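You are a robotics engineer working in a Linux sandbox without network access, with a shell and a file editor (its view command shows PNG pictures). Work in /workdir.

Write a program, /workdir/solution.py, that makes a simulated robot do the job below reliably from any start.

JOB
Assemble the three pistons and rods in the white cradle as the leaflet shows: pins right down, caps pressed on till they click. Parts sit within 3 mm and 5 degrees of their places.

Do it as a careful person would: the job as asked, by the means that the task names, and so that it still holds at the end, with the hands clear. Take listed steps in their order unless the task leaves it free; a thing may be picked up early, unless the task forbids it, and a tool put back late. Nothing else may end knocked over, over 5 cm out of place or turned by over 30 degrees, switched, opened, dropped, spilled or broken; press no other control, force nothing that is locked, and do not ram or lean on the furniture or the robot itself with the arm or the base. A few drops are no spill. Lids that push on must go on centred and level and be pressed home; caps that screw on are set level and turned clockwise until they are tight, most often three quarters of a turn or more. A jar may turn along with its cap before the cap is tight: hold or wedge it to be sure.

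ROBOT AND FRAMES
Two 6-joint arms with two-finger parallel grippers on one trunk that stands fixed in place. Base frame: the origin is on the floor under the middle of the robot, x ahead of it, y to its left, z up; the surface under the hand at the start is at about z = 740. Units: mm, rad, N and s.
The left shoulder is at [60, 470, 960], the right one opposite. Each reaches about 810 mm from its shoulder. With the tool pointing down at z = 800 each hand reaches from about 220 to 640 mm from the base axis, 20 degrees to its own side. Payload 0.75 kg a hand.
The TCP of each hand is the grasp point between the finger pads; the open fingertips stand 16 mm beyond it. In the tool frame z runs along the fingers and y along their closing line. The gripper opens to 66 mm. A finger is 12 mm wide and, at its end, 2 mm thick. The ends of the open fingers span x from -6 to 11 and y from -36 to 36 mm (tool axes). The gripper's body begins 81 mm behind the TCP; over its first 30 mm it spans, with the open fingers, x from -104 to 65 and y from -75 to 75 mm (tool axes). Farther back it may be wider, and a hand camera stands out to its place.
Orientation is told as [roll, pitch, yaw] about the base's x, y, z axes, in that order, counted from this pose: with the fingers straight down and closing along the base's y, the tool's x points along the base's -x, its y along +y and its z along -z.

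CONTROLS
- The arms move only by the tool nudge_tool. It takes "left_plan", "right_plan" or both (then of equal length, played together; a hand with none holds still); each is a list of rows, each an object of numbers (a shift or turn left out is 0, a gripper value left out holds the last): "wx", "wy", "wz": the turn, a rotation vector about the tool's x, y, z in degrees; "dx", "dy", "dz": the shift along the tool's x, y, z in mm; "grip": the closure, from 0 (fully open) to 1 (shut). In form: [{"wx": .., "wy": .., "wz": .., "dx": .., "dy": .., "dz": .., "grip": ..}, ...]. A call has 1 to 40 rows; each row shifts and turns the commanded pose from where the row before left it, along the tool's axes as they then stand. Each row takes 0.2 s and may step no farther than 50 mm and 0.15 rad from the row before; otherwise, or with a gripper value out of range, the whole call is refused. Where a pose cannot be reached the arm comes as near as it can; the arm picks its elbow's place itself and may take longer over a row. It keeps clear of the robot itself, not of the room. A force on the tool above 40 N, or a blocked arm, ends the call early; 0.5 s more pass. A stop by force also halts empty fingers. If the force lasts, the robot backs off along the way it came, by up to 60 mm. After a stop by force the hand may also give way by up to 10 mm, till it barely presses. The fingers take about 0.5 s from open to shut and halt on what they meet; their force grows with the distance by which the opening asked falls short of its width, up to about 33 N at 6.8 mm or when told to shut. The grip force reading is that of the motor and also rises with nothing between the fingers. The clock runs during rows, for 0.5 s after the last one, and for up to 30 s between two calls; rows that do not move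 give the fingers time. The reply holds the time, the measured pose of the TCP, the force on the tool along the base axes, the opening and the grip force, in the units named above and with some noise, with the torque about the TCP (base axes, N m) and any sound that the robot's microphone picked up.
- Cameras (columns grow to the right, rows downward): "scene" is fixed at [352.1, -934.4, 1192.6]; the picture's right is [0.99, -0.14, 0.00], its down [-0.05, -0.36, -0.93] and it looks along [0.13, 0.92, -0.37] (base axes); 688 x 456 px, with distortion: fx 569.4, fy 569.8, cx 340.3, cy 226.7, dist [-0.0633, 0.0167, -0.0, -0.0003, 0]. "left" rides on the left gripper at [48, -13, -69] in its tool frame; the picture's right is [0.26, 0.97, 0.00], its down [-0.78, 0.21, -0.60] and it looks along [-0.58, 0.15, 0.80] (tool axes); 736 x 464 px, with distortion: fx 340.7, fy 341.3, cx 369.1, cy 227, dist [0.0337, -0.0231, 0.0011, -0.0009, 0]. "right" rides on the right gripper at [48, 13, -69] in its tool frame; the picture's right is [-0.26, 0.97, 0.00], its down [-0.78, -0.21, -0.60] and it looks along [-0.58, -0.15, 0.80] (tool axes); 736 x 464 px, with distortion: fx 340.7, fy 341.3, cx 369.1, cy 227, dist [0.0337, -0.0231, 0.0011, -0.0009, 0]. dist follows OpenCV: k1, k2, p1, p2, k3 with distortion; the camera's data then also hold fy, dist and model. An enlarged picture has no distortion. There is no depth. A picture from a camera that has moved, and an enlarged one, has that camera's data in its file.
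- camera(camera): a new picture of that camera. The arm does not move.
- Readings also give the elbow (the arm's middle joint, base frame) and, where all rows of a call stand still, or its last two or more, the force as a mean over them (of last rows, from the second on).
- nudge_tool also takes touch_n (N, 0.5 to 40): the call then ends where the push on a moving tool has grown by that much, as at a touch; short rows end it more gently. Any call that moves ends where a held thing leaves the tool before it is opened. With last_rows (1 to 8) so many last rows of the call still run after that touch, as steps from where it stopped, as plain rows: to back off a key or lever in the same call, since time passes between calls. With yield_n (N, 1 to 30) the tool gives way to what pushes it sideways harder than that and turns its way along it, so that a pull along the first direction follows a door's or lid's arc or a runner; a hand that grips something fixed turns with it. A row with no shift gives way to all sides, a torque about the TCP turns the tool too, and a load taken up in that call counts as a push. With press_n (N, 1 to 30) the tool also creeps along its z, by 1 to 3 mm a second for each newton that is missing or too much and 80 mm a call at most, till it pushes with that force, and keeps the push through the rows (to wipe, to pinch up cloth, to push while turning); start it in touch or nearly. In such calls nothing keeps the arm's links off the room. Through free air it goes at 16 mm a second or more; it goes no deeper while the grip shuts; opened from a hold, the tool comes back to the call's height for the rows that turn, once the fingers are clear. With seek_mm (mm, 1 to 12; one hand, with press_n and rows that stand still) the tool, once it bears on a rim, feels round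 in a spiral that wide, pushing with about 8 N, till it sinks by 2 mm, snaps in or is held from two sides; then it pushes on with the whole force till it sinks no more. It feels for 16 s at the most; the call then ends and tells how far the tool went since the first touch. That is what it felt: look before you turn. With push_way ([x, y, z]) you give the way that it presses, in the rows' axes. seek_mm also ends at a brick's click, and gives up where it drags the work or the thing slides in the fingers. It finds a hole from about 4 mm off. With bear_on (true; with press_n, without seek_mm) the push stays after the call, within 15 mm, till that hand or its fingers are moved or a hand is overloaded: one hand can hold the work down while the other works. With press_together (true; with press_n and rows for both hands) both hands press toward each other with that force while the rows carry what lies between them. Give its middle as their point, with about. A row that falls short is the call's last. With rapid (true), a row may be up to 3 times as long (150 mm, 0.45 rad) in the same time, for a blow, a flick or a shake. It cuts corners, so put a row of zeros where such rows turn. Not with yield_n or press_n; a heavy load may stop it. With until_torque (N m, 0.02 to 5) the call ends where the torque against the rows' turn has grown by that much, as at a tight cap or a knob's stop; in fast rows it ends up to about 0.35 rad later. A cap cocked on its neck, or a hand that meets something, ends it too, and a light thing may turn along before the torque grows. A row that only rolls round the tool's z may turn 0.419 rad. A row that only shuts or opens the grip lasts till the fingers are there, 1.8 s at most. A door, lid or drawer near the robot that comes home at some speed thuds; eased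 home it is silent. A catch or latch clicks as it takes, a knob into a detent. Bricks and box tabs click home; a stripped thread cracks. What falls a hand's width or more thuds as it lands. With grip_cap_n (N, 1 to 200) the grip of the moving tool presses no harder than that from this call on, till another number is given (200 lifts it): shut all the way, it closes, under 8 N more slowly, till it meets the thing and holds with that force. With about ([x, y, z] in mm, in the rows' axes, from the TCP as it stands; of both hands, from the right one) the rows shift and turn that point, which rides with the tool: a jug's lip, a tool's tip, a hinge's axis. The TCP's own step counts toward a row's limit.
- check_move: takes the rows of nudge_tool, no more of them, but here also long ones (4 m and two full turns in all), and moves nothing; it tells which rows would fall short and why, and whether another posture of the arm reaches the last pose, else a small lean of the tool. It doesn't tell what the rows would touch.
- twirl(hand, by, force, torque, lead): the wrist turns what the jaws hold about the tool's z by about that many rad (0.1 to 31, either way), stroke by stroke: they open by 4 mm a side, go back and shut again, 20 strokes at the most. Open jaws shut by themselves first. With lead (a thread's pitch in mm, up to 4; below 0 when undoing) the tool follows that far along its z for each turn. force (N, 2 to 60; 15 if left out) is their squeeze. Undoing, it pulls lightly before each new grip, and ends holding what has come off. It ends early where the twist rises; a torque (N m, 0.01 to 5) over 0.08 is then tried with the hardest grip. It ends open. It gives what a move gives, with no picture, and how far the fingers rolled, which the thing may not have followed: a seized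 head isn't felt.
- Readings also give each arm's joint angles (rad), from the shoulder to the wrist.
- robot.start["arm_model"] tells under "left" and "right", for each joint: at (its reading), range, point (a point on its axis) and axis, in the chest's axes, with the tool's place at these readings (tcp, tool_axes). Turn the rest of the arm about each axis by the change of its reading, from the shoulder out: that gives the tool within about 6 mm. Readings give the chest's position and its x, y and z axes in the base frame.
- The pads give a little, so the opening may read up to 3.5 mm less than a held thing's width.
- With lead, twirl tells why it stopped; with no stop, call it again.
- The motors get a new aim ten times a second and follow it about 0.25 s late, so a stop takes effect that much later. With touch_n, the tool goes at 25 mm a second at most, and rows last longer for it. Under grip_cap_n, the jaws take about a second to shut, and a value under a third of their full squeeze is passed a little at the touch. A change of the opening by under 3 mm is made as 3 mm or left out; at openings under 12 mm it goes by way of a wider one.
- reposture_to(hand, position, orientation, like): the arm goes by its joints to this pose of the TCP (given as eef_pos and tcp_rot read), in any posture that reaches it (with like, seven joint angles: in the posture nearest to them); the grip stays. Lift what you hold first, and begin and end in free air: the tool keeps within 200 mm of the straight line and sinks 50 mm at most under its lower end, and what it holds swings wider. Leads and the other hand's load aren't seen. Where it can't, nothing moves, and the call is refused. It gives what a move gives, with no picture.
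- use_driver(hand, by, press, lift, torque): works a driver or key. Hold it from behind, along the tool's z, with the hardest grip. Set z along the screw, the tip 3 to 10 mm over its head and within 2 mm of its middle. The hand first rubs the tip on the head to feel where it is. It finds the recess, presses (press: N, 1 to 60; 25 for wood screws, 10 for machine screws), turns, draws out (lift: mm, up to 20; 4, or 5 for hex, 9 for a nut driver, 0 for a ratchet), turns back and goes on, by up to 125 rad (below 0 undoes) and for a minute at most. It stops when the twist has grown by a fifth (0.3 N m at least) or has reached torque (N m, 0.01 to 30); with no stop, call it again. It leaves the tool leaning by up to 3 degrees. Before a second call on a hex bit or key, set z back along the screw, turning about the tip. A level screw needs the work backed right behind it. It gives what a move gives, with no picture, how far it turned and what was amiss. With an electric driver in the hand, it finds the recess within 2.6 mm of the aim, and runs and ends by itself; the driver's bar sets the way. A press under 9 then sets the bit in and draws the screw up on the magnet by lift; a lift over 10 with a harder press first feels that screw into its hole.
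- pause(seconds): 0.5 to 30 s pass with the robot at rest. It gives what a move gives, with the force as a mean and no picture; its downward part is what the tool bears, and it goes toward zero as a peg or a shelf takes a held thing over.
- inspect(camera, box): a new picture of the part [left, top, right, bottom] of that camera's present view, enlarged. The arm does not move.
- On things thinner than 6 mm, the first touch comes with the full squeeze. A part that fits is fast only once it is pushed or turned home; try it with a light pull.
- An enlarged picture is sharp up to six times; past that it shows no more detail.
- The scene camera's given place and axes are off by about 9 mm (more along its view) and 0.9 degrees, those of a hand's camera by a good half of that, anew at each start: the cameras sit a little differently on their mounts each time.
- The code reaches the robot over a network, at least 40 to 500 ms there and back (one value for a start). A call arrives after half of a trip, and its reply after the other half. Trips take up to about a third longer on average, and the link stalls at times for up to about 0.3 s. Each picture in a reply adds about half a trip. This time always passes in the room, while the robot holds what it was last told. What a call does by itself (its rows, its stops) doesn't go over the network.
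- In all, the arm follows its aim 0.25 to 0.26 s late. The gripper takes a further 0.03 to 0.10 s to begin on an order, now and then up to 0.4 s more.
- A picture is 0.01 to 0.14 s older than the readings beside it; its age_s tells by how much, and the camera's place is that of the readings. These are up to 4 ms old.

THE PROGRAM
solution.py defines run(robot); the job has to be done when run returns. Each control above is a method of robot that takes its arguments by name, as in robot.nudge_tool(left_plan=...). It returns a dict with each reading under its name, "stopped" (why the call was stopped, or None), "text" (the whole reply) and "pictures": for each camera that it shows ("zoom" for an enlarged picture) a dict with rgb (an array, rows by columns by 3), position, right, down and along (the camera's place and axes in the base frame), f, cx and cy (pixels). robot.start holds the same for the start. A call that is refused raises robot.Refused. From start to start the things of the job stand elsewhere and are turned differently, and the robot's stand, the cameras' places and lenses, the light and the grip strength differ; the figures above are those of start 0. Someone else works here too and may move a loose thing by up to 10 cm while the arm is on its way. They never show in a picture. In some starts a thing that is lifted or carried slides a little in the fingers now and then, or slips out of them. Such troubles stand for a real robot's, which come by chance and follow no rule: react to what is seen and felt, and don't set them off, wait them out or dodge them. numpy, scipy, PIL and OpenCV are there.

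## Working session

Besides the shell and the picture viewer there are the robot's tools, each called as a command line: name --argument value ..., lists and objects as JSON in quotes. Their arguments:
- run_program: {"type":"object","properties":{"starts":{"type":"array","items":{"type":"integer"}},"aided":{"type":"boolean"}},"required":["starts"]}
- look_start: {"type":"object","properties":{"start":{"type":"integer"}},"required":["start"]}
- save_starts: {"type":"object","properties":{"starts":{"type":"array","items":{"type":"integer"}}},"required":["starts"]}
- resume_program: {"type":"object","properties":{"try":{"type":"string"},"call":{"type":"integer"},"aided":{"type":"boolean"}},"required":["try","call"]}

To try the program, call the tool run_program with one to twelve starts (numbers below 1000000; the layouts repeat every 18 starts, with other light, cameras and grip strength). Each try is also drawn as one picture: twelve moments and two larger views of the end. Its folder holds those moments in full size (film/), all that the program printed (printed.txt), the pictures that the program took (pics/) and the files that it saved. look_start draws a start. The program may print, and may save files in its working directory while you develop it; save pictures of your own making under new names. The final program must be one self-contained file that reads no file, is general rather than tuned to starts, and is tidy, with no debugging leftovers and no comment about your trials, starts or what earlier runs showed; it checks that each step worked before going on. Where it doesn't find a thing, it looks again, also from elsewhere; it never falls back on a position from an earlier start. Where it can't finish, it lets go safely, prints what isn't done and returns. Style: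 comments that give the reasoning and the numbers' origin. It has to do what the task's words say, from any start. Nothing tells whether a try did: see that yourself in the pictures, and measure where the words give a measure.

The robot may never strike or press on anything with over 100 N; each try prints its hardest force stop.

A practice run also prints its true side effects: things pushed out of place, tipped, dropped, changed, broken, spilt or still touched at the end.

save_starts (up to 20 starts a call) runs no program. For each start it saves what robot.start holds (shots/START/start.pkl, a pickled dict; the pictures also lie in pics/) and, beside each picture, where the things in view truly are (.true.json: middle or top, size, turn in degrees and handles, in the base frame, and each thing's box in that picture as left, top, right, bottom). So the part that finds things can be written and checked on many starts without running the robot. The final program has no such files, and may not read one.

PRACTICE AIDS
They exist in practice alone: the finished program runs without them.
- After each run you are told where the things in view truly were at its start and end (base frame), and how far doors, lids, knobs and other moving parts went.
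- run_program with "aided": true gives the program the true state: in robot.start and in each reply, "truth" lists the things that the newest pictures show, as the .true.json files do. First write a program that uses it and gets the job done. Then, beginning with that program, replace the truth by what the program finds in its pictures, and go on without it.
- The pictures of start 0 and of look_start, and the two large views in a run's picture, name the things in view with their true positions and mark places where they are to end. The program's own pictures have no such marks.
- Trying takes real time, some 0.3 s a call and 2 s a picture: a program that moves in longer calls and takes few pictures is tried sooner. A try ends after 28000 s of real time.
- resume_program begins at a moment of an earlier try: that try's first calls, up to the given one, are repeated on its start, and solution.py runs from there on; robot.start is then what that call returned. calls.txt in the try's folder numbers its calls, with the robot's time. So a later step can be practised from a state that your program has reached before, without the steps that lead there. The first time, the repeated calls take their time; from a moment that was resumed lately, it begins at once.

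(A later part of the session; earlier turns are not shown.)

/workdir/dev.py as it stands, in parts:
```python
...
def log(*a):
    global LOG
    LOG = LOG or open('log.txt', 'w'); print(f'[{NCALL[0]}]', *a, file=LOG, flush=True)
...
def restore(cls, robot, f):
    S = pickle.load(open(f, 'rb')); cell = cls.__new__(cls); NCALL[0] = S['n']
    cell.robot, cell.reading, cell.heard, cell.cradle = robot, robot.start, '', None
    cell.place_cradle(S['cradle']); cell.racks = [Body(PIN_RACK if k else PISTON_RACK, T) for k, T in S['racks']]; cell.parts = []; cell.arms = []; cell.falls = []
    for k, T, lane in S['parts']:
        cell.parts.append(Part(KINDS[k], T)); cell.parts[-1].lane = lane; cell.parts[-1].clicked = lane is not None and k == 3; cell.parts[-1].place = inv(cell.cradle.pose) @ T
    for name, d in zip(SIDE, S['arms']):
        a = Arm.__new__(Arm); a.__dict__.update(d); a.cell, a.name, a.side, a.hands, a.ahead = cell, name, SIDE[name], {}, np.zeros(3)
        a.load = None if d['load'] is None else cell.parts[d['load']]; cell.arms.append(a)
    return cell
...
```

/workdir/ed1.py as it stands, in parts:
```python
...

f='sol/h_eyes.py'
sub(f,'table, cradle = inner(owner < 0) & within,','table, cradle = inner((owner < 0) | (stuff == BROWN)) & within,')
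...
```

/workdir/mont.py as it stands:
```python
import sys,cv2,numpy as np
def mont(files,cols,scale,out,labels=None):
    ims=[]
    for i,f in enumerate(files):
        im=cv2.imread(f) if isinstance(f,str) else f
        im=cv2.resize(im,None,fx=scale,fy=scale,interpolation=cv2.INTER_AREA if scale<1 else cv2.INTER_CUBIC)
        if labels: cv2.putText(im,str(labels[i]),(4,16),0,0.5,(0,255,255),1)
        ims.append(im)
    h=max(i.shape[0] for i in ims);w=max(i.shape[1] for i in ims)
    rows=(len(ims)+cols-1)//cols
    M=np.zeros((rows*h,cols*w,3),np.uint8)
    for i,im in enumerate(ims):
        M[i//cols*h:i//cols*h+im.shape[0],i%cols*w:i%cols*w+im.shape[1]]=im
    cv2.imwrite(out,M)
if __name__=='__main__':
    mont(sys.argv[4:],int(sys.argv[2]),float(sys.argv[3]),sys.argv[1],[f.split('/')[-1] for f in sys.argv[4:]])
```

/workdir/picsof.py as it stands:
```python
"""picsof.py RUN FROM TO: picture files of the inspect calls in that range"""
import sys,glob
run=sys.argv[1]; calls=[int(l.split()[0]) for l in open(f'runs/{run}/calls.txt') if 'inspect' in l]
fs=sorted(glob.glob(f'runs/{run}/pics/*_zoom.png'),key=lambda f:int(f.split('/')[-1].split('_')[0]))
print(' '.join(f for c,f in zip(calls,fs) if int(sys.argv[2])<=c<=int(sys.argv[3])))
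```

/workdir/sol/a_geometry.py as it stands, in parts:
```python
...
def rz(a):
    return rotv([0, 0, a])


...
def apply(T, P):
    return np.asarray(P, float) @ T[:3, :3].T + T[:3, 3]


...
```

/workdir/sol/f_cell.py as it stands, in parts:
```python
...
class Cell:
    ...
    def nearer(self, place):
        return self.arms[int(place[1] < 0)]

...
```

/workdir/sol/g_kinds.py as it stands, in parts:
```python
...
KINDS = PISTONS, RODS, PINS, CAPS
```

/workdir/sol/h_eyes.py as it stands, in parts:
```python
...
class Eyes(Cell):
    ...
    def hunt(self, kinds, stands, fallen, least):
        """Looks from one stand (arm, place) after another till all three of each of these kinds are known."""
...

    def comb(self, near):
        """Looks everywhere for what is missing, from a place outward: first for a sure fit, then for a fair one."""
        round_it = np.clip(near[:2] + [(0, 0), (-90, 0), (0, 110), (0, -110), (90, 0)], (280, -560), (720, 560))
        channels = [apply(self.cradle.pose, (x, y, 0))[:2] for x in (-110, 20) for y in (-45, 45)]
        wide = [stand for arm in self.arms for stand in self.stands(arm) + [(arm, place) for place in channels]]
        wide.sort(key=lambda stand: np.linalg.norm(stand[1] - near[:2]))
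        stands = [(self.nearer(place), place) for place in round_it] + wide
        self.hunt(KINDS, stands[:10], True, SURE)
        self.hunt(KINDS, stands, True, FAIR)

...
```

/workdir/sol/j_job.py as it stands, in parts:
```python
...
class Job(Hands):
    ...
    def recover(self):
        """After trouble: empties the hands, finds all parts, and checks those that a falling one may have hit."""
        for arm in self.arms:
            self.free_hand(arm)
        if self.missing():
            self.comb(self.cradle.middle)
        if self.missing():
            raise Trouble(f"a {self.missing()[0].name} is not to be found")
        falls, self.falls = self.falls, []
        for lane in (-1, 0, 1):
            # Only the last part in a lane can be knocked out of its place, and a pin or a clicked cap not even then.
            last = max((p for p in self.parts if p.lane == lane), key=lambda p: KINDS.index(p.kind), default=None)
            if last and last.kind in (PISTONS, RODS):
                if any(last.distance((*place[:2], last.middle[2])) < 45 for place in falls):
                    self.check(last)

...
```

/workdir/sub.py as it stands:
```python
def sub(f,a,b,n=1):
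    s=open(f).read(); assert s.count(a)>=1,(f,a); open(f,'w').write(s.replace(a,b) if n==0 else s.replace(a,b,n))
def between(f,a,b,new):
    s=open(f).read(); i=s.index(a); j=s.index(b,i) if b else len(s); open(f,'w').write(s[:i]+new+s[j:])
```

View /tmp/m.png

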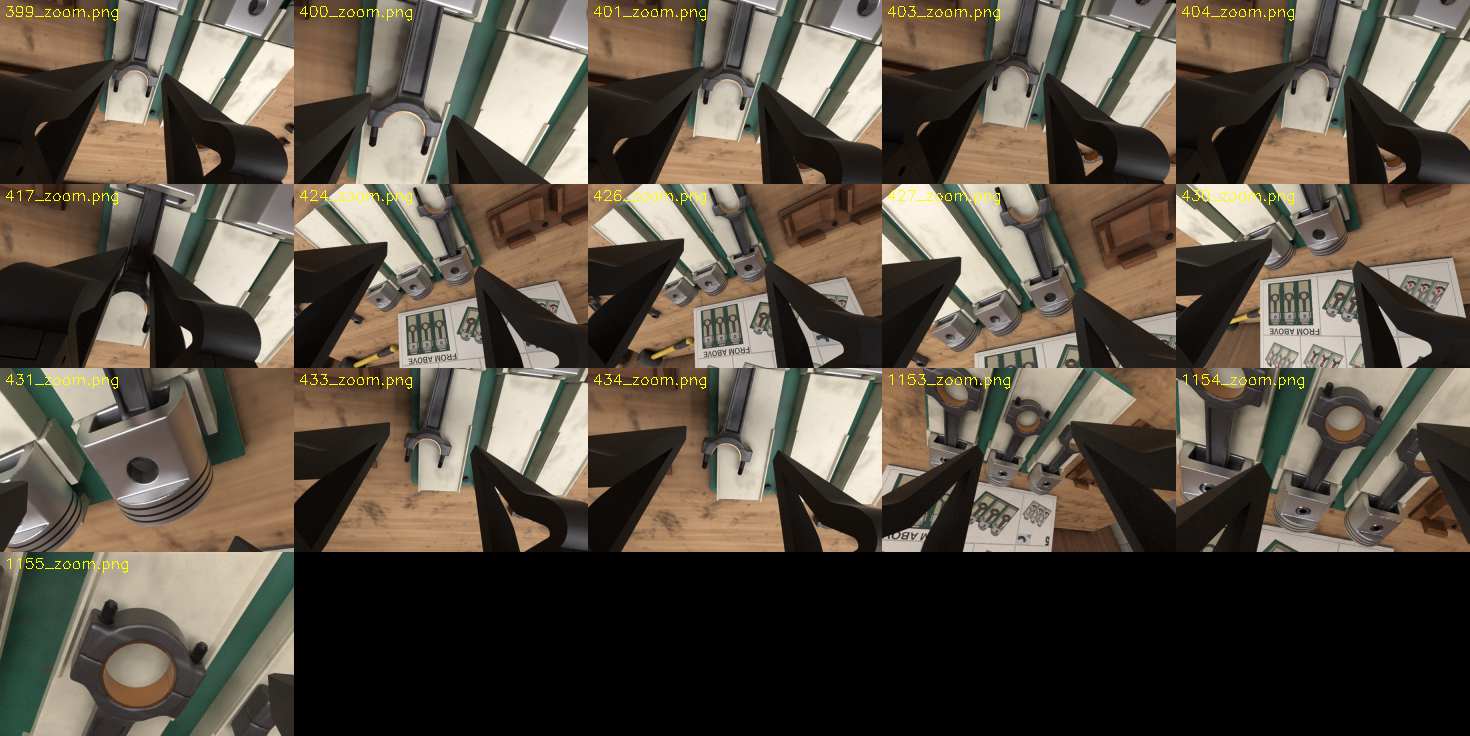

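run_program --starts '[209,317,335,319,306,307,308,309]'

```text
start 209: the program ran to its end; ended at 99 s after 69 calls; force stops 0; side effects: none; picture: runs/069_start209/film.png
truly, at the start (base frame, mm): piston middle [627.0, 345.0, 779.0], turned -90.0 degrees; connecting rod middle [674.0, -246.0, 748.0], turned -80.0 degrees; gudgeon pin middle [492.0, 284.0, 763.0], turned -90.0 degrees; piston middle [626.0, 255.0, 779.0], turned -90.0 degrees; connecting rod middle [595.0, -348.0, 748.0], turned -87.0 degrees; gudgeon pin middle [492.0, 236.0, 763.0], turned -90.0 degrees; piston middle [625.0, 165.0, 779.0], turned -90.0 degrees; connecting rod middle [582.0, -432.0, 748.0], turned -87.0 degrees; gudgeon pin middle [491.0, 188.0, 763.0], turned -90.0 degrees; big-end cap middle [411.0, -244.0, 748.0], turned -78.0 degrees; big-end cap middle [418.0, -361.0, 748.0], turned -67.0 degrees; big-end cap middle [468.0, -465.0, 748.0], turned -71.0 degrees
truly, at the end (base frame, mm): piston middle [627.0, 345.0, 779.0], turned -90.0 degrees; connecting rod middle [674.0, -246.0, 748.0], turned -80.0 degrees; gudgeon pin middle [492.0, 284.0, 763.0], turned -90.0 degrees; piston middle [626.0, 255.0, 779.0], turned -90.0 degrees; connecting rod middle [595.0, -348.0, 748.0], turned -87.0 degrees; gudgeon pin middle [492.0, 236.0, 763.0], turned -90.0 degrees; piston middle [625.0, 165.0, 779.0], turned -90.0 degrees; connecting rod middle [582.0, -432.0, 748.0], turned -87.0 degrees; gudgeon pin middle [491.0, 188.0, 763.0], turned -90.0 degrees; big-end cap middle [411.0, -244.0, 748.0], turned -78.0 degrees; big-end cap middle [418.0, -361.0, 748.0], turned -67.0 degrees; big-end cap middle [468.0, -465.0, 748.0], turned -71.0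 degrees; leaflet middle [827.0, 48.0, 873.0], turned -84.0 degrees
survey calls 25 s 20 missing []

start 317: the program ran to its end; ended at 93 s after 69 calls; force stops 0; side effects: none; picture: runs/069_start317/film.png
truly, at the start (base frame, mm): piston middle [627.0, 345.0, 779.0], turned -90.0 degrees; connecting rod middle [674.0, -246.0, 748.0], turned -80.0 degrees; gudgeon pin middle [492.0, 285.0, 763.0], turned -90.0 degrees; piston middle [626.0, 255.0, 779.0], turned -90.0 degrees; connecting rod middle [595.0, -347.0, 748.0], turned -87.0 degrees; gudgeon pin middle [492.0, 237.0, 763.0], turned -90.0 degrees; piston middle [625.0, 165.0, 779.0], turned -90.0 degrees; connecting rod middle [583.0, -432.0, 748.0], turned -87.0 degrees; gudgeon pin middle [491.0, 189.0, 763.0], turned -90.0 degrees; big-end cap middle [411.0, -244.0, 748.0], turned -78.0 degrees; big-end cap middle [418.0, -360.0, 748.0], turned -67.0 degrees; big-end cap middle [468.0, -465.0, 748.0], turned -71.0 degrees
truly, at the end (base frame, mm): piston middle [627.0, 345.0, 779.0], turned -90.0 degrees; connecting rod middle [674.0, -246.0, 748.0], turned -80.0 degrees; gudgeon pin middle [492.0, 285.0, 763.0], turned -90.0 degrees; piston middle [626.0, 255.0, 779.0], turned -90.0 degrees; connecting rod middle [595.0, -347.0, 748.0], turned -87.0 degrees; gudgeon pin middle [492.0, 237.0, 763.0], turned -90.0 degrees; piston middle [625.0, 165.0, 779.0], turned -90.0 degrees; connecting rod middle [583.0, -432.0, 748.0], turned -87.0 degrees; gudgeon pin middle [491.0, 189.0, 763.0], turned -90.0 degrees; big-end cap middle [411.0, -244.0, 748.0], turned -78.0 degrees; big-end cap middle [418.0, -360.0, 748.0], turned -67.0 degrees; big-end cap middle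 [468.0, -465.0, 748.0], turned -71.0 degrees; leaflet middle [827.0, 48.0, 873.0], turned -84.0 degrees
survey calls 25 s 19 missing []

start 335: the program ran to its end; ended at 94 s after 72 calls; force stops 0; side effects: none; picture: runs/069_start335/film.png
truly, at the start (base frame, mm): piston middle [627.0, 345.0, 779.0], turned -90.0 degrees; connecting rod middle [674.0, -246.0, 748.0], turned -80.0 degrees; gudgeon pin middle [492.0, 284.0, 763.0], turned -90.0 degrees; piston middle [626.0, 255.0, 779.0], turned -90.0 degrees; connecting rod middle [595.0, -348.0, 748.0], turned -87.0 degrees; gudgeon pin middle [492.0, 236.0, 763.0], turned -90.0 degrees; piston middle [625.0, 165.0, 779.0], turned -90.0 degrees; connecting rod middle [582.0, -432.0, 748.0], turned -87.0 degrees; gudgeon pin middle [491.0, 188.0, 763.0], turned -90.0 degrees; big-end cap middle [411.0, -244.0, 748.0], turned -78.0 degrees; big-end cap middle [418.0, -361.0, 748.0], turned -67.0 degrees; big-end cap middle [468.0, -465.0, 748.0], turned -71.0 degrees
truly, at the end (base frame, mm): piston middle [627.0, 345.0, 779.0], turned -90.0 degrees; connecting rod middle [674.0, -246.0, 748.0], turned -80.0 degrees; gudgeon pin middle [492.0, 284.0, 763.0], turned -90.0 degrees; piston middle [626.0, 255.0, 779.0], turned -90.0 degrees; connecting rod middle [595.0, -348.0, 748.0], turned -87.0 degrees; gudgeon pin middle [492.0, 236.0, 763.0], turned -90.0 degrees; piston middle [625.0, 165.0, 779.0], turned -90.0 degrees; connecting rod middle [582.0, -432.0, 748.0], turned -87.0 degrees; gudgeon pin middle [491.0, 188.0, 763.0], turned -90.0 degrees; big-end cap middle [411.0, -244.0, 748.0], turned -78.0 degrees; big-end cap middle [418.0, -361.0, 748.0], turned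 -67.0 degrees; big-end cap middle [468.0, -465.0, 748.0], turned -71.0 degrees
survey calls 28 s 22 missing []

start 319: the program ran to its end; ended at 126 s after 88 calls; force stops 0; side effects: none; picture: runs/069_start319/film.png
truly, at the start (base frame, mm): piston middle [612.0, 366.0, 779.0], turned -89.0 degrees; connecting rod middle [597.0, -230.0, 748.0], turned -85.0 degrees; gudgeon pin middle [479.0, 301.0, 763.0], turned -89.0 degrees; piston middle [614.0, 276.0, 779.0], turned -89.0 degrees; connecting rod middle [676.0, -323.0, 748.0], turned -86.0 degrees; gudgeon pin middle [481.0, 253.0, 763.0], turned -89.0 degrees; piston middle [616.0, 186.0, 779.0], turned -89.0 degrees; connecting rod middle [614.0, -449.0, 748.0], turned -99.0 degrees; gudgeon pin middle [482.0, 205.0, 763.0], turned -89.0 degrees; big-end cap middle [381.0, -124.0, 748.0], turned -127.0 degrees; big-end cap middle [488.0, -273.0, 748.0], turned -97.0 degrees; big-end cap middle [543.0, -319.0, 748.0], turned -93.0 degrees
truly, at the end (base frame, mm): piston middle [612.0, 366.0, 779.0], turned -89.0 degrees; connecting rod middle [597.0, -230.0, 748.0], turned -85.0 degrees; gudgeon pin middle [479.0, 301.0, 763.0], turned -89.0 degrees; piston middle [614.0, 276.0, 779.0], turned -89.0 degrees; connecting rod middle [676.0, -323.0, 748.0], turned -86.0 degrees; gudgeon pin middle [481.0, 253.0, 763.0], turned -89.0 degrees; piston middle [616.0, 186.0, 779.0], turned -89.0 degrees; connecting rod middle [614.0, -449.0, 748.0], turned -99.0 degrees; gudgeon pin middle [482.0, 205.0, 763.0], turned -89.0 degrees; big-end cap middle [381.0, -124.0, 748.0], turned -127.0 degrees; big-end cap middle [488.0, -273.0, 748.0], turned -97.0 degrees; big-end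 cap middle [543.0, -319.0, 748.0], turned -93.0 degrees
survey calls 44 s 48 missing []

start 306: the program ran to its end; ended at 103 s after 65 calls; force stops 0; side effects: none; picture: runs/069_start306/film.png
truly, at the start (base frame, mm): piston middle [571.0, 422.0, 779.0], turned -83.0 degrees; connecting rod middle [641.0, -169.0, 748.0], turned -83.0 degrees; gudgeon pin middle [445.0, 344.0, 763.0], turned -83.0 degrees; piston middle [582.0, 332.0, 779.0], turned -83.0 degrees; connecting rod middle [696.0, -252.0, 748.0], turned -97.0 degrees; gudgeon pin middle [451.0, 296.0, 763.0], turned -83.0 degrees; piston middle [593.0, 243.0, 779.0], turned -83.0 degrees; connecting rod middle [640.0, -375.0, 748.0], turned -62.0 degrees; gudgeon pin middle [457.0, 249.0, 763.0], turned -83.0 degrees; big-end cap middle [388.0, -166.0, 748.0], turned -94.0 degrees; big-end cap middle [579.0, -249.0, 748.0], turned -90.0 degrees; big-end cap middle [518.0, -374.0, 748.0], turned -107.0 degrees
truly, at the end (base frame, mm): piston middle [571.0, 422.0, 779.0], turned -83.0 degrees; connecting rod middle [641.0, -169.0, 748.0], turned -83.0 degrees; gudgeon pin middle [445.0, 344.0, 763.0], turned -83.0 degrees; piston middle [582.0, 332.0, 779.0], turned -83.0 degrees; connecting rod middle [696.0, -252.0, 748.0], turned -97.0 degrees; gudgeon pin middle [451.0, 296.0, 763.0], turned -83.0 degrees; piston middle [593.0, 243.0, 779.0], turned -83.0 degrees; connecting rod middle [640.0, -375.0, 748.0], turned -62.0 degrees; gudgeon pin middle [457.0, 249.0, 763.0], turned -83.0 degrees; big-end cap middle [388.0, -166.0, 748.0], turned -94.0 degrees; big-end cap middle [579.0, -249.0, 748.0], turned -90.0 degrees; big-end cap middle [518.0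, -374.0, 748.0], turned -107.0 degrees; leaflet middle [811.0, 43.0, 873.0], turned -81.0 degrees
survey calls 21 s 19 missing []

start 307: the program ran to its end; ended at 131 s after 81 calls; force stops 0; side effects: none; picture: runs/069_start307/film.png
truly, at the start (base frame, mm): piston middle [609.0, 351.0, 779.0], turned -89.0 degrees; connecting rod middle [645.0, -235.0, 748.0], turned -85.0 degrees; gudgeon pin middle [476.0, 285.0, 763.0], turned -89.0 degrees; piston middle [611.0, 261.0, 779.0], turned -89.0 degrees; connecting rod middle [597.0, -333.0, 748.0], turned -97.0 degrees; gudgeon pin middle [478.0, 237.0, 763.0], turned -89.0 degrees; piston middle [613.0, 171.0, 779.0], turned -89.0 degrees; connecting rod middle [584.0, -414.0, 748.0], turned -89.0 degrees; gudgeon pin middle [479.0, 189.0, 763.0], turned -89.0 degrees; big-end cap middle [453.0, -233.0, 748.0], turned -110.0 degrees; big-end cap middle [529.0, -245.0, 748.0], turned -100.0 degrees; big-end cap middle [374.0, -412.0, 748.0], turned -72.0 degrees
truly, at the end (base frame, mm): piston middle [609.0, 351.0, 779.0], turned -89.0 degrees; connecting rod middle [645.0, -235.0, 748.0], turned -85.0 degrees; gudgeon pin middle [476.0, 285.0, 763.0], turned -89.0 degrees; piston middle [611.0, 261.0, 779.0], turned -89.0 degrees; connecting rod middle [597.0, -333.0, 748.0], turned -97.0 degrees; gudgeon pin middle [478.0, 237.0, 763.0], turned -89.0 degrees; piston middle [613.0, 171.0, 779.0], turned -89.0 degrees; connecting rod middle [584.0, -414.0, 748.0], turned -89.0 degrees; gudgeon pin middle [479.0, 189.0, 763.0], turned -89.0 degrees; big-end cap middle [453.0, -233.0, 748.0], turned -110.0 degrees; big-end cap middle [529.0, -245.0, 748.0], turned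 -100.0 degrees; big-end cap middle [374.0, -412.0, 748.0], turned -72.0 degrees
survey calls 37 s 44 missing []

start 308: the program ran to its end; ended at 121 s after 68 calls; force stops 0; side effects: none; picture: runs/069_start308/film.png
truly, at the start (base frame, mm): piston middle [604.0, 352.0, 779.0], turned -88.0 degrees; connecting rod middle [605.0, -254.0, 748.0], turned -88.0 degrees; gudgeon pin middle [472.0, 286.0, 763.0], turned -88.0 degrees; piston middle [607.0, 262.0, 779.0], turned -88.0 degrees; connecting rod middle [659.0, -334.0, 748.0], turned -79.0 degrees; gudgeon pin middle [473.0, 238.0, 763.0], turned -88.0 degrees; piston middle [610.0, 172.0, 779.0], turned -88.0 degrees; connecting rod middle [696.0, -438.0, 748.0], turned -106.0 degrees; gudgeon pin middle [475.0, 190.0, 763.0], turned -88.0 degrees; big-end cap middle [430.0, -273.0, 748.0], turned -82.0 degrees; big-end cap middle [375.0, -311.0, 748.0], turned -72.0 degrees; big-end cap middle [546.0, -431.0, 748.0], turned -92.0 degrees
truly, at the end (base frame, mm): piston middle [604.0, 352.0, 779.0], turned -88.0 degrees; connecting rod middle [605.0, -254.0, 748.0], turned -88.0 degrees; gudgeon pin middle [472.0, 286.0, 763.0], turned -88.0 degrees; piston middle [607.0, 262.0, 779.0], turned -88.0 degrees; connecting rod middle [659.0, -334.0, 748.0], turned -79.0 degrees; gudgeon pin middle [473.0, 238.0, 763.0], turned -88.0 degrees; piston middle [610.0, 172.0, 779.0], turned -88.0 degrees; connecting rod middle [696.0, -438.0, 748.0], turned -106.0 degrees; gudgeon pin middle [475.0, 190.0, 763.0], turned -88.0 degrees; big-end cap middle [430.0, -273.0, 748.0], turned -82.0 degrees; big-end cap middle [375.0, -311.0, 748.0], turned -72.0 degrees;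 big-end cap middle [546.0, -431.0, 748.0], turned -92.0 degrees; leaflet middle [860.0, 68.0, 873.0], turned -99.0 degrees
survey calls 24 s 28 missing []

start 309: the program ran to its end; ended at 113 s after 67 calls; force stops 0; side effects: none; picture: runs/069_start309/film.png
truly, at the start (base frame, mm): piston middle [580.0, 373.0, 779.0], turned -86.0 degrees; connecting rod middle [625.0, -225.0, 748.0], turned -91.0 degrees; gudgeon pin middle [452.0, 301.0, 763.0], turned -86.0 degrees; piston middle [587.0, 283.0, 779.0], turned -86.0 degrees; connecting rod middle [678.0, -309.0, 748.0], turned -85.0 degrees; gudgeon pin middle [455.0, 253.0, 763.0], turned -86.0 degrees; piston middle [594.0, 193.0, 779.0], turned -86.0 degrees; connecting rod middle [671.0, -435.0, 748.0], turned -83.0 degrees; gudgeon pin middle [459.0, 205.0, 763.0], turned -86.0 degrees; big-end cap middle [474.0, -212.0, 748.0], turned -97.0 degrees; big-end cap middle [411.0, -297.0, 748.0], turned -93.0 degrees; big-end cap middle [531.0, -323.0, 748.0], turned -67.0 degrees
truly, at the end (base frame, mm): piston middle [580.0, 373.0, 779.0], turned -86.0 degrees; connecting rod middle [625.0, -225.0, 748.0], turned -91.0 degrees; gudgeon pin middle [452.0, 301.0, 763.0], turned -86.0 degrees; piston middle [587.0, 283.0, 779.0], turned -86.0 degrees; connecting rod middle [678.0, -309.0, 748.0], turned -85.0 degrees; gudgeon pin middle [455.0, 253.0, 763.0], turned -86.0 degrees; piston middle [594.0, 193.0, 779.0], turned -86.0 degrees; connecting rod middle [671.0, -435.0, 748.0], turned -83.0 degrees; gudgeon pin middle [459.0, 205.0, 763.0], turned -86.0 degrees; big-end cap middle [474.0, -212.0, 748.0], turned -97.0 degrees; big-end cap middle [411.0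, -297.0, 748.0], turned -93.0 degrees; big-end cap middle [531.0, -323.0, 748.0], turned -67.0 degrees; leaflet middle [814.0, 87.0, 873.0], turned -88.0 degrees
survey calls 23 s 24 missing []
```

```bash
cd /workdir; for s in 319 307; do echo == $s; python3 - <<E
import re
best={}
for l in open('runs/069_start$s/log.txt'):
    n=l.split(']')[0]
    if ' hunt ' in l: best[n]=(9,re.sub(r'np\.|_|\.0','',l.strip())[:260])
    elif ' rec ' in l:
        m=float(l.split('merit ')[1][:4])
        if m>=best.get(n,(0,))[0]: best[n]=(m,'    '+l.strip()[:110])
for v in best.values(): print(v[1])
E
done
```

```text
== 319
[46] hunt [([370, -136], 345, True), ([482, -274], 688, True), ([598, -444], 1222, True), ([588, -230], 1545, True)]
    [47] rec cap [ 482. -274.  755.] askew 0 share 0.85 shown 351 merit 0.85 [ 498.8 -272.9  747.4] [ 0.   0.  -6.
    [48] rec rod [ 588. -230.  755.] askew 0 share 0.81 shown 686 merit 0.81 [ 548.5 -232.8  747.2] [0.  0.2 5. ]
[50] hunt [([605, -445], 1685, True), ([541, -318], 607, True), ([622, -346], 114, True), ([626, -303], 226, True)]
    [51] rec cap [ 541. -318.  755.] askew 0 share 0.72 shown 390 merit 0.72 [ 555.  -319.2  745.7] [-0.   0.1 -3.
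    [52] rec rod [ 605. -445.  755.] askew 0 share 0.66 shown 896 merit 0.66 [ 567.  -441.6  746.1] [ 0.2  0.2 -8.
[54] hunt [([668, -322], 1900, True)]
    [55] rec rod [ 668. -322.  755.] askew 0 share 0.75 shown 774 merit 0.75 [ 629.7 -324.3  746.8] [0.  0.  4.5]
[57] hunt []
[59] hunt []
[61] hunt [([394, -110], 160, False)]
[63] hunt []
[65] hunt []
[67] hunt [([662, 199], 174, False)]
[69] hunt [([377, -127], 613, True), ([501, 240], 103, True), ([640, 308], 5379, False), ([500, 294], 63, True), ([497, 348], 66, True), ([639, 600], 3364, False)]
    [70] rec cap [ 377. -127.  755.] askew 0 share 0.80 shown 382 merit 0.80 [ 389.4 -130.4  747.5] [ -0.2  -0.  -
[73] hunt [([494, 253], 94, True), ([495, 199], 82, True), ([636, 259], 722, False), ([640, 178], 1939, False)]
    [74] rec pin [494. 253. 755.] askew 0 share 0.83 shown 163 merit 0.83 [477.7 254.2 762.5] [0.1 0.1 0.9]
    [75] rec pin [495. 199. 755.] askew 0 share 0.80 shown 161 merit 0.80 [478.8 206.4 762.6] [0.  0.2 0.1]
[77] hunt [([479, 177], 45, True), ([619, 387], 2247, True), ([636, 273], 3300, True), ([640, 176], 3918, True)]
    [78] rec pin [479. 177. 755.] askew 0 share 0.33 shown 130 merit 0.33 [485.8 195.4 762.9] [ 0.  -0.   0.1]
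    [79] rec piston [636. 273. 755.] askew 0 share 0.83 shown 1011 merit 0.83 [586.5 276.5 778.1] [-0.2 -0.2  1.2]
    [80] rec piston [640. 176. 755.] askew 0 share 0.78 shown 1159 merit 0.78 [588.7 186.2 778. ] [-0.1 -0.2  1.2]
    [81] rec piston [619. 387. 755.] askew 0 share 0.79 shown 813 merit 0.79 [583.9 366.4 778.3] [-0.1 -0.2  1.7]
[83] hunt [([563, 614], 981, False)]
[85] hunt [([407, 614], 1382, False)]
[87] hunt [([499, 298], 86, True)]
    [88] rec pin [499. 298. 755.] askew 0 share 0.78 shown 159 merit 0.78 [478.6 302.6 763. ] [-0.  -0.1  0.5]
== 307
[46] hunt [([447, -240], 634, True), ([554, -417], 1040, True), ([523, -239], 351, True), ([643, -235], 1023, True), ([662, 254], 5368, True)]
    [47] rec cap [ 447. -240.  755.] askew 0 share 0.84 shown 377 merit 0.84 [ 462.2 -241.5  745.8] [ -0.4   0.1 -
    [48] rec cap [ 523. -239.  755.] askew 0 share 0.54 shown 297 merit 0.54 [ 539.1 -251.7  749. ] [ 0.  -0.  -6.
    [49] rec cap [ 554. -417.  755.] askew 0 share 0.58 shown 461 merit 0.42 [ 535.  -420.   747.5] [  -0.2    0.1
[51] hunt [([571, -417], 1798, False), ([570, -335], 1305, True), ([525, -251], 614, True), ([637, -241], 1852, True)]
    [52] rec cap [ 525. -251.  755.] askew 0 share 0.72 shown 360 merit 0.72 [ 538.2 -251.4  746.1] [ -0.1   0.1 -
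    [53] rec rod [ 637. -241.  755.] askew 0 share 0.79 shown 704 merit 0.79 [ 596.9 -244.4  746.1] [0.  0.2 4.7]
    [54] rec rod [ 570. -335.  755.] askew 0 share 0.67 shown 680 merit 0.67 [ 548.7 -332.8  745.3] [ 0.   0.1 -7.
    [55] rec rod [ 571. -417.  755.] askew 0 share 0.75 shown 892 merit 0.75 [ 534.2 -421.   745.2] [0.2 0.2 0.7]
[57] hunt []
[59] hunt [([370, -414], 584, False)]
[61] hunt [([369, -414], 545, True), ([675, 257], 4638, True)]
    [62] rec cap [ 369. -414.  755.] askew 0 share 0.65 shown 393 merit 0.65 [ 382.4 -413.1  746.6] [ 0.   0.1 17.
[65] hunt [([493, 230], 63, True), ([494, 176], 61, True), ([661, 247], 2496, True), ([638, 151], 1652, False)]
    [66] rec pin [493. 230. 755.] askew 0 share 0.81 shown 163 merit 0.81 [479.8 233.3 762.7] [ 0.1  0.1 -0.4]
    [67] rec pin [494. 176. 755.] askew 0 share 0.77 shown 163 merit 0.77 [480.8 185.3 762.4] [ 0.1  0.1 -0.8]
[69] hunt [([485, 283], 76, False), ([613, 366], 1256, True), ([638, 255], 3886, True), ([640, 150], 3632, True)]
    [70] rec pin [485. 283. 755.] askew 0 share 0.93 shown 46 merit 0.00 [478.7 280.7 763.4] [-0. -0. -0.]
    [71] rec piston [638. 255. 755.] askew 0 share 0.80 shown 1150 merit 0.80 [587.5 254.7 779.4] [ 0.  -0.3  0.9]
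    [72] rec piston [640. 150. 755.] askew 0 share 0.77 shown 1137 merit 0.77 [588.4 165.1 778.4] [ 0.1 -0.1  0.9]
    [73] rec piston [613. 366. 755.] askew 0 share 0.54 shown 550 merit 0.54 [587.6 345.8 777.9] [-0.1  0.2  1.7]
[75] hunt [([553, 604], 2958, False), ([636, 338], 3773, True)]
    [76] rec piston [636. 338. 755.] askew 0 share 0.74 shown 1155 merit 0.74 [586.9 344.3 779.8] [ 0.2 -0.2  1.2]
[78] hunt [([404, 605], 3413, False)]
[80] hunt [([583, 598], 451, False), ([500, 274], 69, True)]
    [81] rec pin [500. 274. 755.] askew 0 share 0.78 shown 159 merit 0.78 [480.  281.5 762.3] [ 0.   0.  -1.3]
```

```bash
cd /workdir && sed -n 24,40p sol/f_cell.py; grep -n "def skimming" -A75 sol/j_job.py | sed -n 1,80p; python3 mont.py /tmp/m.png 3 0.6 $(python3 picsof.py 067_start208 335 354) runs/067_start208/pics/417_zoom.png runs/067_start208/pics/427_zoom.png; sed -n 335,366p runs/067_start208/calls.txt | sed 's/ s nudge_tool/n/; s/ s inspect/I/' | tr '\n' ';'
```

```text
class Cell:
    """The robot and what is known of the things round it."""

    def __init__(self, robot):
        self.robot, self.reading, self.heard = robot, robot.start, ""
        self.cradle = self.leaflet = None
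        self.racks, self.parts = [], []
        self.falls = []     # places where something may have been hit by a falling part
        self.arms = [Arm(self, name) for name in SIDE]

    def call(self, control, **arguments):
        try:
            reply = getattr(self.robot, control)(**arguments)
        except self.robot.Refused as refusal:
            raise Trouble(f"{control} was refused: {refusal}")
129:    def skimming(self, arm, at):
130-        """The tool pose that holds the load at a pose on a lane, barely clear of it."""
131-        return shift(z=0.4) @ min(at @ arm.load.kind.turns, key=lambda T: distance(T, arm.load.pose)) @ inv(arm.hold)
132-
133-    def slide(self, arm, at, point=(0, 0, 0), within=0.8, bear=4.0):
134-        """Slides the load along its lane, whose lips leave 1.2 mm on either side: 11 mrad over a rod's length."""
135-        arm.creep(self.skimming(arm, at), apply(arm.hold, point), within, (12, 12, bear), 0.007)
136-
137-    def look_flat(self, arm, part, beside):
138-        """Measures a rod or cap that has been left on a lane. A low view tells little of how far along it is."""
139-        held, T = part.pose, inv(self.cradle.pose) @ part.pose
140-        part.pose = self.cradle.pose @ pose(rz(heading(T)) @ FLIP[int(T[2, 2] < 0)], (*T[:2, 3], LANE + HALF))
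141-        if arm.slant(part.pose) > 0.8:
142-            self.face(arm, part.middle, 0, 0.1, 190)
143-        if not self.look(arm, part, lying(part.pose, 1.5, 0.25, 0.003, 0.02), 2.5, [beside], [held]):
144-            self.lose(part)
145-
146-    def lay_rod(self, arm, lane):
147-        """42 mm back, the eye is 8 mm clear of the piston's skirt."""
148-        self.lay(arm, lane, 42)
149-        self.slide_rod(arm, lane)
150-
151-    def slide_rod(self, arm, lane):
152-        """Never back, as the shoulder's play would lift the eye. 1 mm past its place the eye meets the crown."""
153-        rod, piston = arm.load, self.member(PISTONS, lane)
154-        if self.error(rod, lane)[0] < -14:
155-            self.slide(arm, self.home(RODS, lane) @ shift(-11), EYE, 1.5)
156-        self.check_hold(arm, beside=[piston])
157-        NOTE('rod0', self.error(rod, lane) * DEG)
158-        # The pocket now sets the eye's height; bearing down would only make the big end bind on the lane.
159-        self.slide(arm, self.home(RODS, lane) @ shift(0.1), EYE, bear=0.5)
160-        NOTE('rod', self.error(rod, lane) * DEG)
161-        self.let_go(arm)
162-        self.look_flat(arm, rod, piston)
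163-
164-    def lay_cap(self, arm, lane):
165-        """Slides the cap most of the way on the studs, which it meets 22 mm from its place."""
166-        cap, rod = arm.load, self.member(RODS, lane)
167-        self.lay(arm, lane, 40)
168-        self.slide(arm, self.home(CAPS, lane) @ shift(-31), within=1.5)
169-        self.check_hold(arm, beside=[rod])
170-        self.heard = ""
171-        self.slide(arm, self.home(CAPS, lane) @ shift(-6), within=1.2)
172-        NOTE('cap', self.error(cap, lane) * DEG)
173-        self.let_go(arm)
174-        self.look_flat(arm, cap, rod)
175-
176-    def press_cap(self, cap, lane):
177-        """Pushes on the cap's round back with the fingers' ends, 20 mm apart so that they can't slip off sideways.
178-
179-        The push goes through rod, pin and piston into the cradle's stop. That is 12 mm lower, so from 20 N on a level
180-        push would lift the rod over the lips; it slopes down by enough to outweigh this and the joints' friction.
181-        The arm whose shoulder is nearer to the lane's line has the shorter lever for it.
182-        """
183-        def clicked():
184-            cap.clicked |= "snap" in self.heard or "click" in self.heard
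185-            return cap.clicked
186-
187-        def behind(x):
188-            home = self.home(CAPS, lane)
189-            R = lean(heading(home), 0.8)
190-            return pose(R, apply(home, (x - 21.2, 0, 1.5)) - R @ CORNER)
191-
192-        rod = self.member(RODS, lane)
193-        arm = min(self.arms, key=lambda a: abs(apply(inv(self.lane(lane)), shoulder(a.side))[1]))
194-        self.travel(arm, stand_off(behind(-10)))
195-        if not self.look(arm, cap, ASKEW if cap.askew else lying(cap.pose, 1.5, 0.25, 0.01, 0.02), 3.0, [rod]):
196-            return self.lose(cap)
197-        arm.open_to(20)
198-        with contextlib.suppress(Trouble):      # where the robot ends the push by itself, the cap may still be home
199-            arm.descend(behind(self.error(cap, lane)[0] - 5), CORNER, 1.5)
200-            arm.creep(behind(-1), CORNER, 1.5, (6, 6, 3), 0.015)        # it slides freely but for the last millimetre
201-            arm.press(unit(self.home(CAPS, lane)[:3, 0] - (0, 0, 0.32)), CORNER, 44, clicked)
202-        arm.glide(stand_off(shift(-5) @ arm.tool), 15)
203-        arm.open_to(66)
204-        if clicked():
335 434.4n;336 435.2n;337 436.0n;338 436.8n;339 437.6n;340 438.4n;341 439.2n;342 440.0n;343 440.8n;344 441.6n;345 442.4n;346 443.2n;347 444.0n;348 444.8n;349 445.6n;350 446.4n;351 446.5I;352 448.1n;353 448.9n;354 449.7n;355 450.6n;356 451.4n;357 452.4n;358 454.4n;359 454.4I;360 454.6I;361 454.7I;362 458.3n;363 458.4I;364 458.5I;365 461.8n;366 462.6n;
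```

View /tmp/m.png

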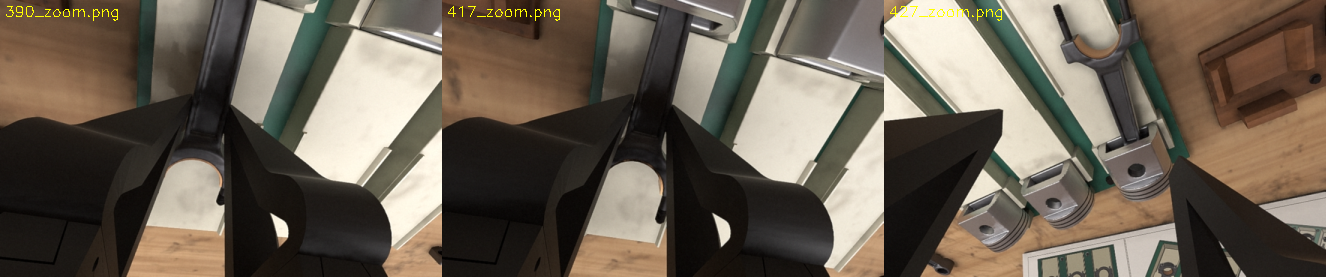

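```bash
cd /workdir && python3 - <<'E'
from sub import *
between('sol/h_eyes.py','    def comb(self, near):','        self.hunt(KINDS, stands[:10]','''    def comb(self, near, again=0):
        """Looks everywhere for what is missing, from a place outward: first for a sure fit, then for a fair one.

        Each time that it has to look again, it does so from 50 mm aside; steps of the golden angle never repeat a way.
        """
        round_it = np.clip(near[:2] + [(0, 0), (-90, 0), (0, 110), (0, -110), (90, 0)], (280, -560), (720, 560))
        channels = [apply(self.cradle.pose, (x, y, 0))[:2] for x in (-110, 20) for y in (-45, 45)]
        wide = [stand for arm in self.arms for stand in self.stands(arm) + [(arm, place) for place in channels]]
        wide.sort(key=lambda stand: np.linalg.norm(stand[1] - near[:2]))
        aside = 50 * bool(again) * rz(2.4 * again)[:2, 0]
        stands = [(arm, place + aside) for arm, place in [(self.nearer(place), place) for place in round_it] + wide]
''')
sub('sol/f_cell.py',"        self.arms = [Arm","        self.searches = 0   # how often the whole table had to be searched again\n        self.arms = [Arm")
sub('sol/j_job.py',"            self.comb(self.cradle.middle)\n","            self.searches += 1\n            self.comb(self.cradle.middle, self.searches)\n")
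sub('dev.py',"cell.falls = []","cell.falls = []; cell.searches = 0")
E
grep -n "def rz" -A3 sol/a_geometry.py; grep -n "def face" -A28 sol/*.py | cut -d- -f3- ; grep -n "def creep" -A62 sol/e_arm.py | cut -d- -f2-
cat > solution.py <<'E'
def run(robot):
    s=robot.start
    print([l for l in s['text'].split('\n') if not l.startswith(('left','chest'))])
E
```

```text
46:def rz(a):
47-    return rotv([0, 0, a])
48-
49-
sol/f_cell.py:125:    def face(self, arm, target, turn=0.0, tilt=0.15, away=260):
        """Turns a hand's camera on a place, from as near to the wanted stand as the arm reaches with ease."""
        way, azimuth = rz(arm.bearing(target))[:, 0], arm.bearing(target) - turn * arm.side
        things = self.things(but=arm.load)
        changes = itertools.product(range(0, 200, 15), (0, -0.1, 0.1, -0.2, 0.2, 0.35), (0, 30, 60))
        for back, more, up in sorted(changes, key=lambda c: c[0] + 250 * abs(c[1]) + c[2]):
            goal = shift(*(0, 0, up) - back * way) @ arm.sight(target, azimuth, tilt + more, away)
            if arm.ease(goal) > 0.3 and self.swept(arm, [backward(arm.side, goal)], things)[0] > 20:
                return self.travel(arm, goal)
        raise Trouble(f"the {arm.name} camera has no view of a place")

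    # ------------------------------------------------------------------------------------------------------ calibration

    def fit_mount(self, arm, shot):
        """The camera's true place on the hand, from the fingers in its picture, and the inverse of its covariance.

        It is off by about 5 mm and half a degree; the search goes to more than twice that.
        """
        fingers = Body(Model(finger_solids(arm.opening)[::2]), np.eye(4))
        camera, fits = Shot(arm.mount, shot.views, (PIN, shift(z=-100))), []
        guesses = [shift(*by) for by in itertools.product(range(-12, 13, 4), repeat=3)]
        for T in search(camera, fingers.model, guesses, 2, keep=8):
            camera.pose = inv(T) @ arm.mount
            for reach in (3.0, 1.5):
                fit = Fit(camera, {camera: spread(5, 0.004)}, [fingers], [fingers], reach)
            fits.append((fit.share[fingers], camera.pose, fit.doubt[camera]))
        share, arm.mount, doubt = max(fits, key=lambda f: f[0])
        NOTE('mount', share, arm.mount[:3, 3])
        # The fingers' model is true at their ends, but may be turned about these by half a degree.
171:    def creep(self, goal, point=TIP, within=0.8, give=8.0, swing=0.03):
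        """Takes a point of the tool straight to where a pose has it, in checked steps of 3 mm; gives what is left.

        The commanded turn takes effect in steps of about 8 mrad, which shake the fingers by a millimetre or two, so
        the heading is mended only where it is off by more than swing. Where the command has run ahead by give mm,
        the tool touches something, and goes no farther that way; give may have a number for each of the axes.
        """
        def left():
            return (apply(goal, point) - apply(self.tool, point)) @ axes

        axes = self.axes
        whole = left()
        for _ in range(int(np.linalg.norm(whole) / 3) + 8):
            before = left()
            beyond = max(0, before @ unit(whole) - 3)
            miss = before - beyond * unit(whole)
            # Shoulder and elbow have 20 and 6 mm of play at the fingers: turning them back does more harm than good.
            way = np.sign([whole[0] + 3, -self.side * self.way[0], whole[2] - 3])
            due = (miss * way > within * np.array([0.5, 0.5, 1.2])) | (np.abs(miss) > (2.5, 1.2 * within, 4))
            due[:2] &= np.linalg.norm(miss[:2]) > within
            # A lead counts by the push that it makes, and the waist is the softest joint by far. A stretched arm,
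            # though, pushes with up to 5 N a millimetre; that shows in the force, as friction alone reads under 20 N.
            bearing = np.linalg.norm(self.read("ft_force")) > 21
            due &= self.ahead * (1.2, 0.6, 1) * np.sign(miss) < np.minimum(give, 2.0 if bearing else np.inf)
            turn = logr((goal @ inv(self.tool))[:3, :3])[2]
            turn *= 0.7 * (abs(turn) > (swing if beyond else 2 * swing))
            if not (due.any() or turn and not beyond):
                break
            step = due * miss * (1.0 if beyond else 0.7)
            self.step(step, turn, point)
            NOTE('  creep', step, round(1000 * turn), left() @ axes.T, round(1000 * logr((goal @ inv(self.tool))[:3, :3])[2]), self.ahead, ((self.aim - self.read_joints()) * 1000).round(), 'F', self.read('ft_force'))
        return axes @ left()

    def descend(self, goal, point=TIP, within=0.8, give=8.0, plumb=0):
        """Comes down on a pose steeply from the near side, so that no joint has to turn back on the last stretch.

        The tool arrives up to 6 mm aside. Where there is less room, it lines up first and goes the last plumb mm
        straight down.
        """
        axes, above = rz(-self.side * backward(self.side, goal)[0]), shift(z=plumb) @ goal
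        side = np.sign((self.tool[:3, 3] - goal[:3, 3]) @ axes[:, 1] + 1e-9)
        far, near = (shift(*axes @ (-r, t * side, z)) @ above for r, t, z in ((8, 6, 18), (3, 2.5, 9)))
        self.follow(self.line(self.tool, far) + self.line(far, near), 12)
        if plumb:
            self.creep(shift(*-axes[:, 0]) @ above, point, 1.5, give)
        return self.creep(goal, point, within, give)

    def press(self, way, point, most, done):
        """Pushes along a way, harder by 2 N at each step, till the function done says so or the force is reached.

        The waist is several times softer at the fingers than the other joints, so merely aiming beyond the work
        would push askew: each joint's aim leads by what its own share of the force takes.
        """
        start = self.tool
        for force in np.arange(2, most + 1, 2):
            if done() or np.linalg.norm(self.read("ft_force")) > 37:    # at 40 N the robot stops by itself
                break
            gone = (apply(self.tool, point) - apply(start, point)) @ way
            q = backward(self.side, shift(*way * gone) @ start)
            lead = self.bend(q, force * way, point)
            if abs(lead[0]) > 0.1:
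                # At 0.13 rad of lag the robot takes the arm for blocked, so a harder push runs more along the arm.
                aside = self.bend(q, np.cross((0, 0, 1), way), point)
```

resume_program --try "067_start208" --call 376

```text
start 208: the program ran to its end; ended at 472 s after 0 calls; force stops 0; side effects: pr rod is still touched; picture: runs/070_start208/film.png
truly, at the start (base frame, mm): piston middle [578.0, 402.0, 779.0], turned -84.0 degrees; connecting rod middle [607.0, -187.0, 748.0], turned -84.0 degrees; gudgeon pin middle [451.0, 328.0, 763.0], turned -84.0 degrees; piston middle [587.0, 313.0, 779.0], turned -84.0 degrees; connecting rod middle [676.0, -263.0, 748.0], turned -75.0 degrees; gudgeon pin middle [455.0, 280.0, 763.0], turned -84.0 degrees; piston middle [595.0, 223.0, 779.0], turned -84.0 degrees; connecting rod middle [633.0, -403.0, 748.0], turned -120.0 degrees; gudgeon pin middle [460.0, 232.0, 763.0], turned -84.0 degrees; big-end cap middle [394.0, -94.0, 748.0], turned -74.0 degrees; big-end cap middle [437.0, -275.0, 748.0], turned -59.0 degrees; big-end cap middle [501.0, -288.0, 748.0], turned -55.0 degrees
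truly, at the end (base frame, mm): piston middle [645.0, -73.0, 779.0], turned -83.0 degrees; connecting rod middle [564.0, 102.0, 790.0], turned -86.0 degrees; gudgeon pin middle [451.0, 328.0, 763.0], turned -84.0 degrees; piston middle [629.0, 107.0, 780.0], turned -84.0 degrees; connecting rod middle [676.0, -263.0, 748.0], turned -75.0 degrees; gudgeon pin middle [455.0, 280.0, 763.0], turned -84.0 degrees; piston middle [636.0, 16.0, 779.0], turned -85.0 degrees; connecting rod middle [633.0, -403.0, 748.0], turned -120.0 degrees; gudgeon pin middle [460.0, 232.0, 763.0], turned -84.0 degrees; big-end cap middle [394.0, -94.0, 748.0], turned -74.0 degrees; big-end cap middle [437.0, -275.0, 748.0], turned -59.0 degrees; big-end cap middle [501.0, -288.0, 748.0], turned -55.0 degrees; leaflet middle [857.0, 89.0, 873.0], turned -93.0 degrees
['t: 472.4', 'right_eef_pos: [342.9, -405.7, 966.9]', 'right_tcp_rot: [-0.056, -0.012, 0.313]', 'right_ft_force: [5.4, 3.0, 0.2]', 'right_torque: [-0.05, -0.11, -0.06]', 'right_gripper_width: 39.1', 'right_grip_force: 0.1', 'right_joint angles: [0.262, -0.183, 0.0, 2.091, -0.058, 1.218, -0.031]', 'right_elbow: [64.1, -469.2, 1266.0]']
```

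resume_program --try "067_start208" --call 378

```text
start 208: the program ran to its end; ended at 474 s after 0 calls; force stops 1, the hardest at 40 N; side effects: none; picture: runs/071_start208/film.png
truly, at the start (base frame, mm): piston middle [578.0, 402.0, 779.0], turned -84.0 degrees; connecting rod middle [607.0, -187.0, 748.0], turned -84.0 degrees; gudgeon pin middle [451.0, 328.0, 763.0], turned -84.0 degrees; piston middle [587.0, 313.0, 779.0], turned -84.0 degrees; connecting rod middle [676.0, -263.0, 748.0], turned -75.0 degrees; gudgeon pin middle [455.0, 280.0, 763.0], turned -84.0 degrees; piston middle [595.0, 223.0, 779.0], turned -84.0 degrees; connecting rod middle [633.0, -403.0, 748.0], turned -120.0 degrees; gudgeon pin middle [460.0, 232.0, 763.0], turned -84.0 degrees; big-end cap middle [394.0, -94.0, 748.0], turned -74.0 degrees; big-end cap middle [437.0, -275.0, 748.0], turned -59.0 degrees; big-end cap middle [501.0, -288.0, 748.0], turned -55.0 degrees
truly, at the end (base frame, mm): piston middle [645.0, -73.0, 779.0], turned -83.0 degrees; connecting rod middle [558.0, 112.0, 780.0], turned -94.0 degrees; gudgeon pin middle [451.0, 328.0, 763.0], turned -84.0 degrees; piston middle [627.0, 106.0, 779.0], turned -86.0 degrees; connecting rod middle [676.0, -263.0, 748.0], turned -75.0 degrees; gudgeon pin middle [455.0, 280.0, 763.0], turned -84.0 degrees; piston middle [636.0, 16.0, 779.0], turned -85.0 degrees; connecting rod middle [633.0, -403.0, 748.0], turned -120.0 degrees; gudgeon pin middle [460.0, 232.0, 763.0], turned -84.0 degrees; big-end cap middle [394.0, -94.0, 748.0], turned -74.0 degrees; big-end cap middle [437.0, -275.0, 748.0], turned -59.0 degrees; big-end cap middle [501.0, -288.0, 748.0],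 turned -55.0 degrees; leaflet middle [857.0, 89.0, 873.0], turned -93.0 degrees
['t: 474.4', 'right_eef_pos: [342.9, -405.7, 967.0]', 'right_tcp_rot: [-0.056, -0.012, 0.313]', 'right_ft_force: [0.9, 1.4, 0.6]', 'right_torque: [-0.09, 0.04, -0.03]', 'right_gripper_width: 39.1', 'right_grip_force: 0.1', 'right_joint angles: [0.262, -0.183, 0.0, 2.091, -0.058, 1.22, -0.031]', 'right_elbow: [64.1, -469.2, 1266.0]', 'stops so far: 1, the hardest at 40 N', 'stopped in row 6 (left hand): the force on the tool passed its limit at 40 N (the readings are from after the stop); the commanded pose is now the measured one']
```

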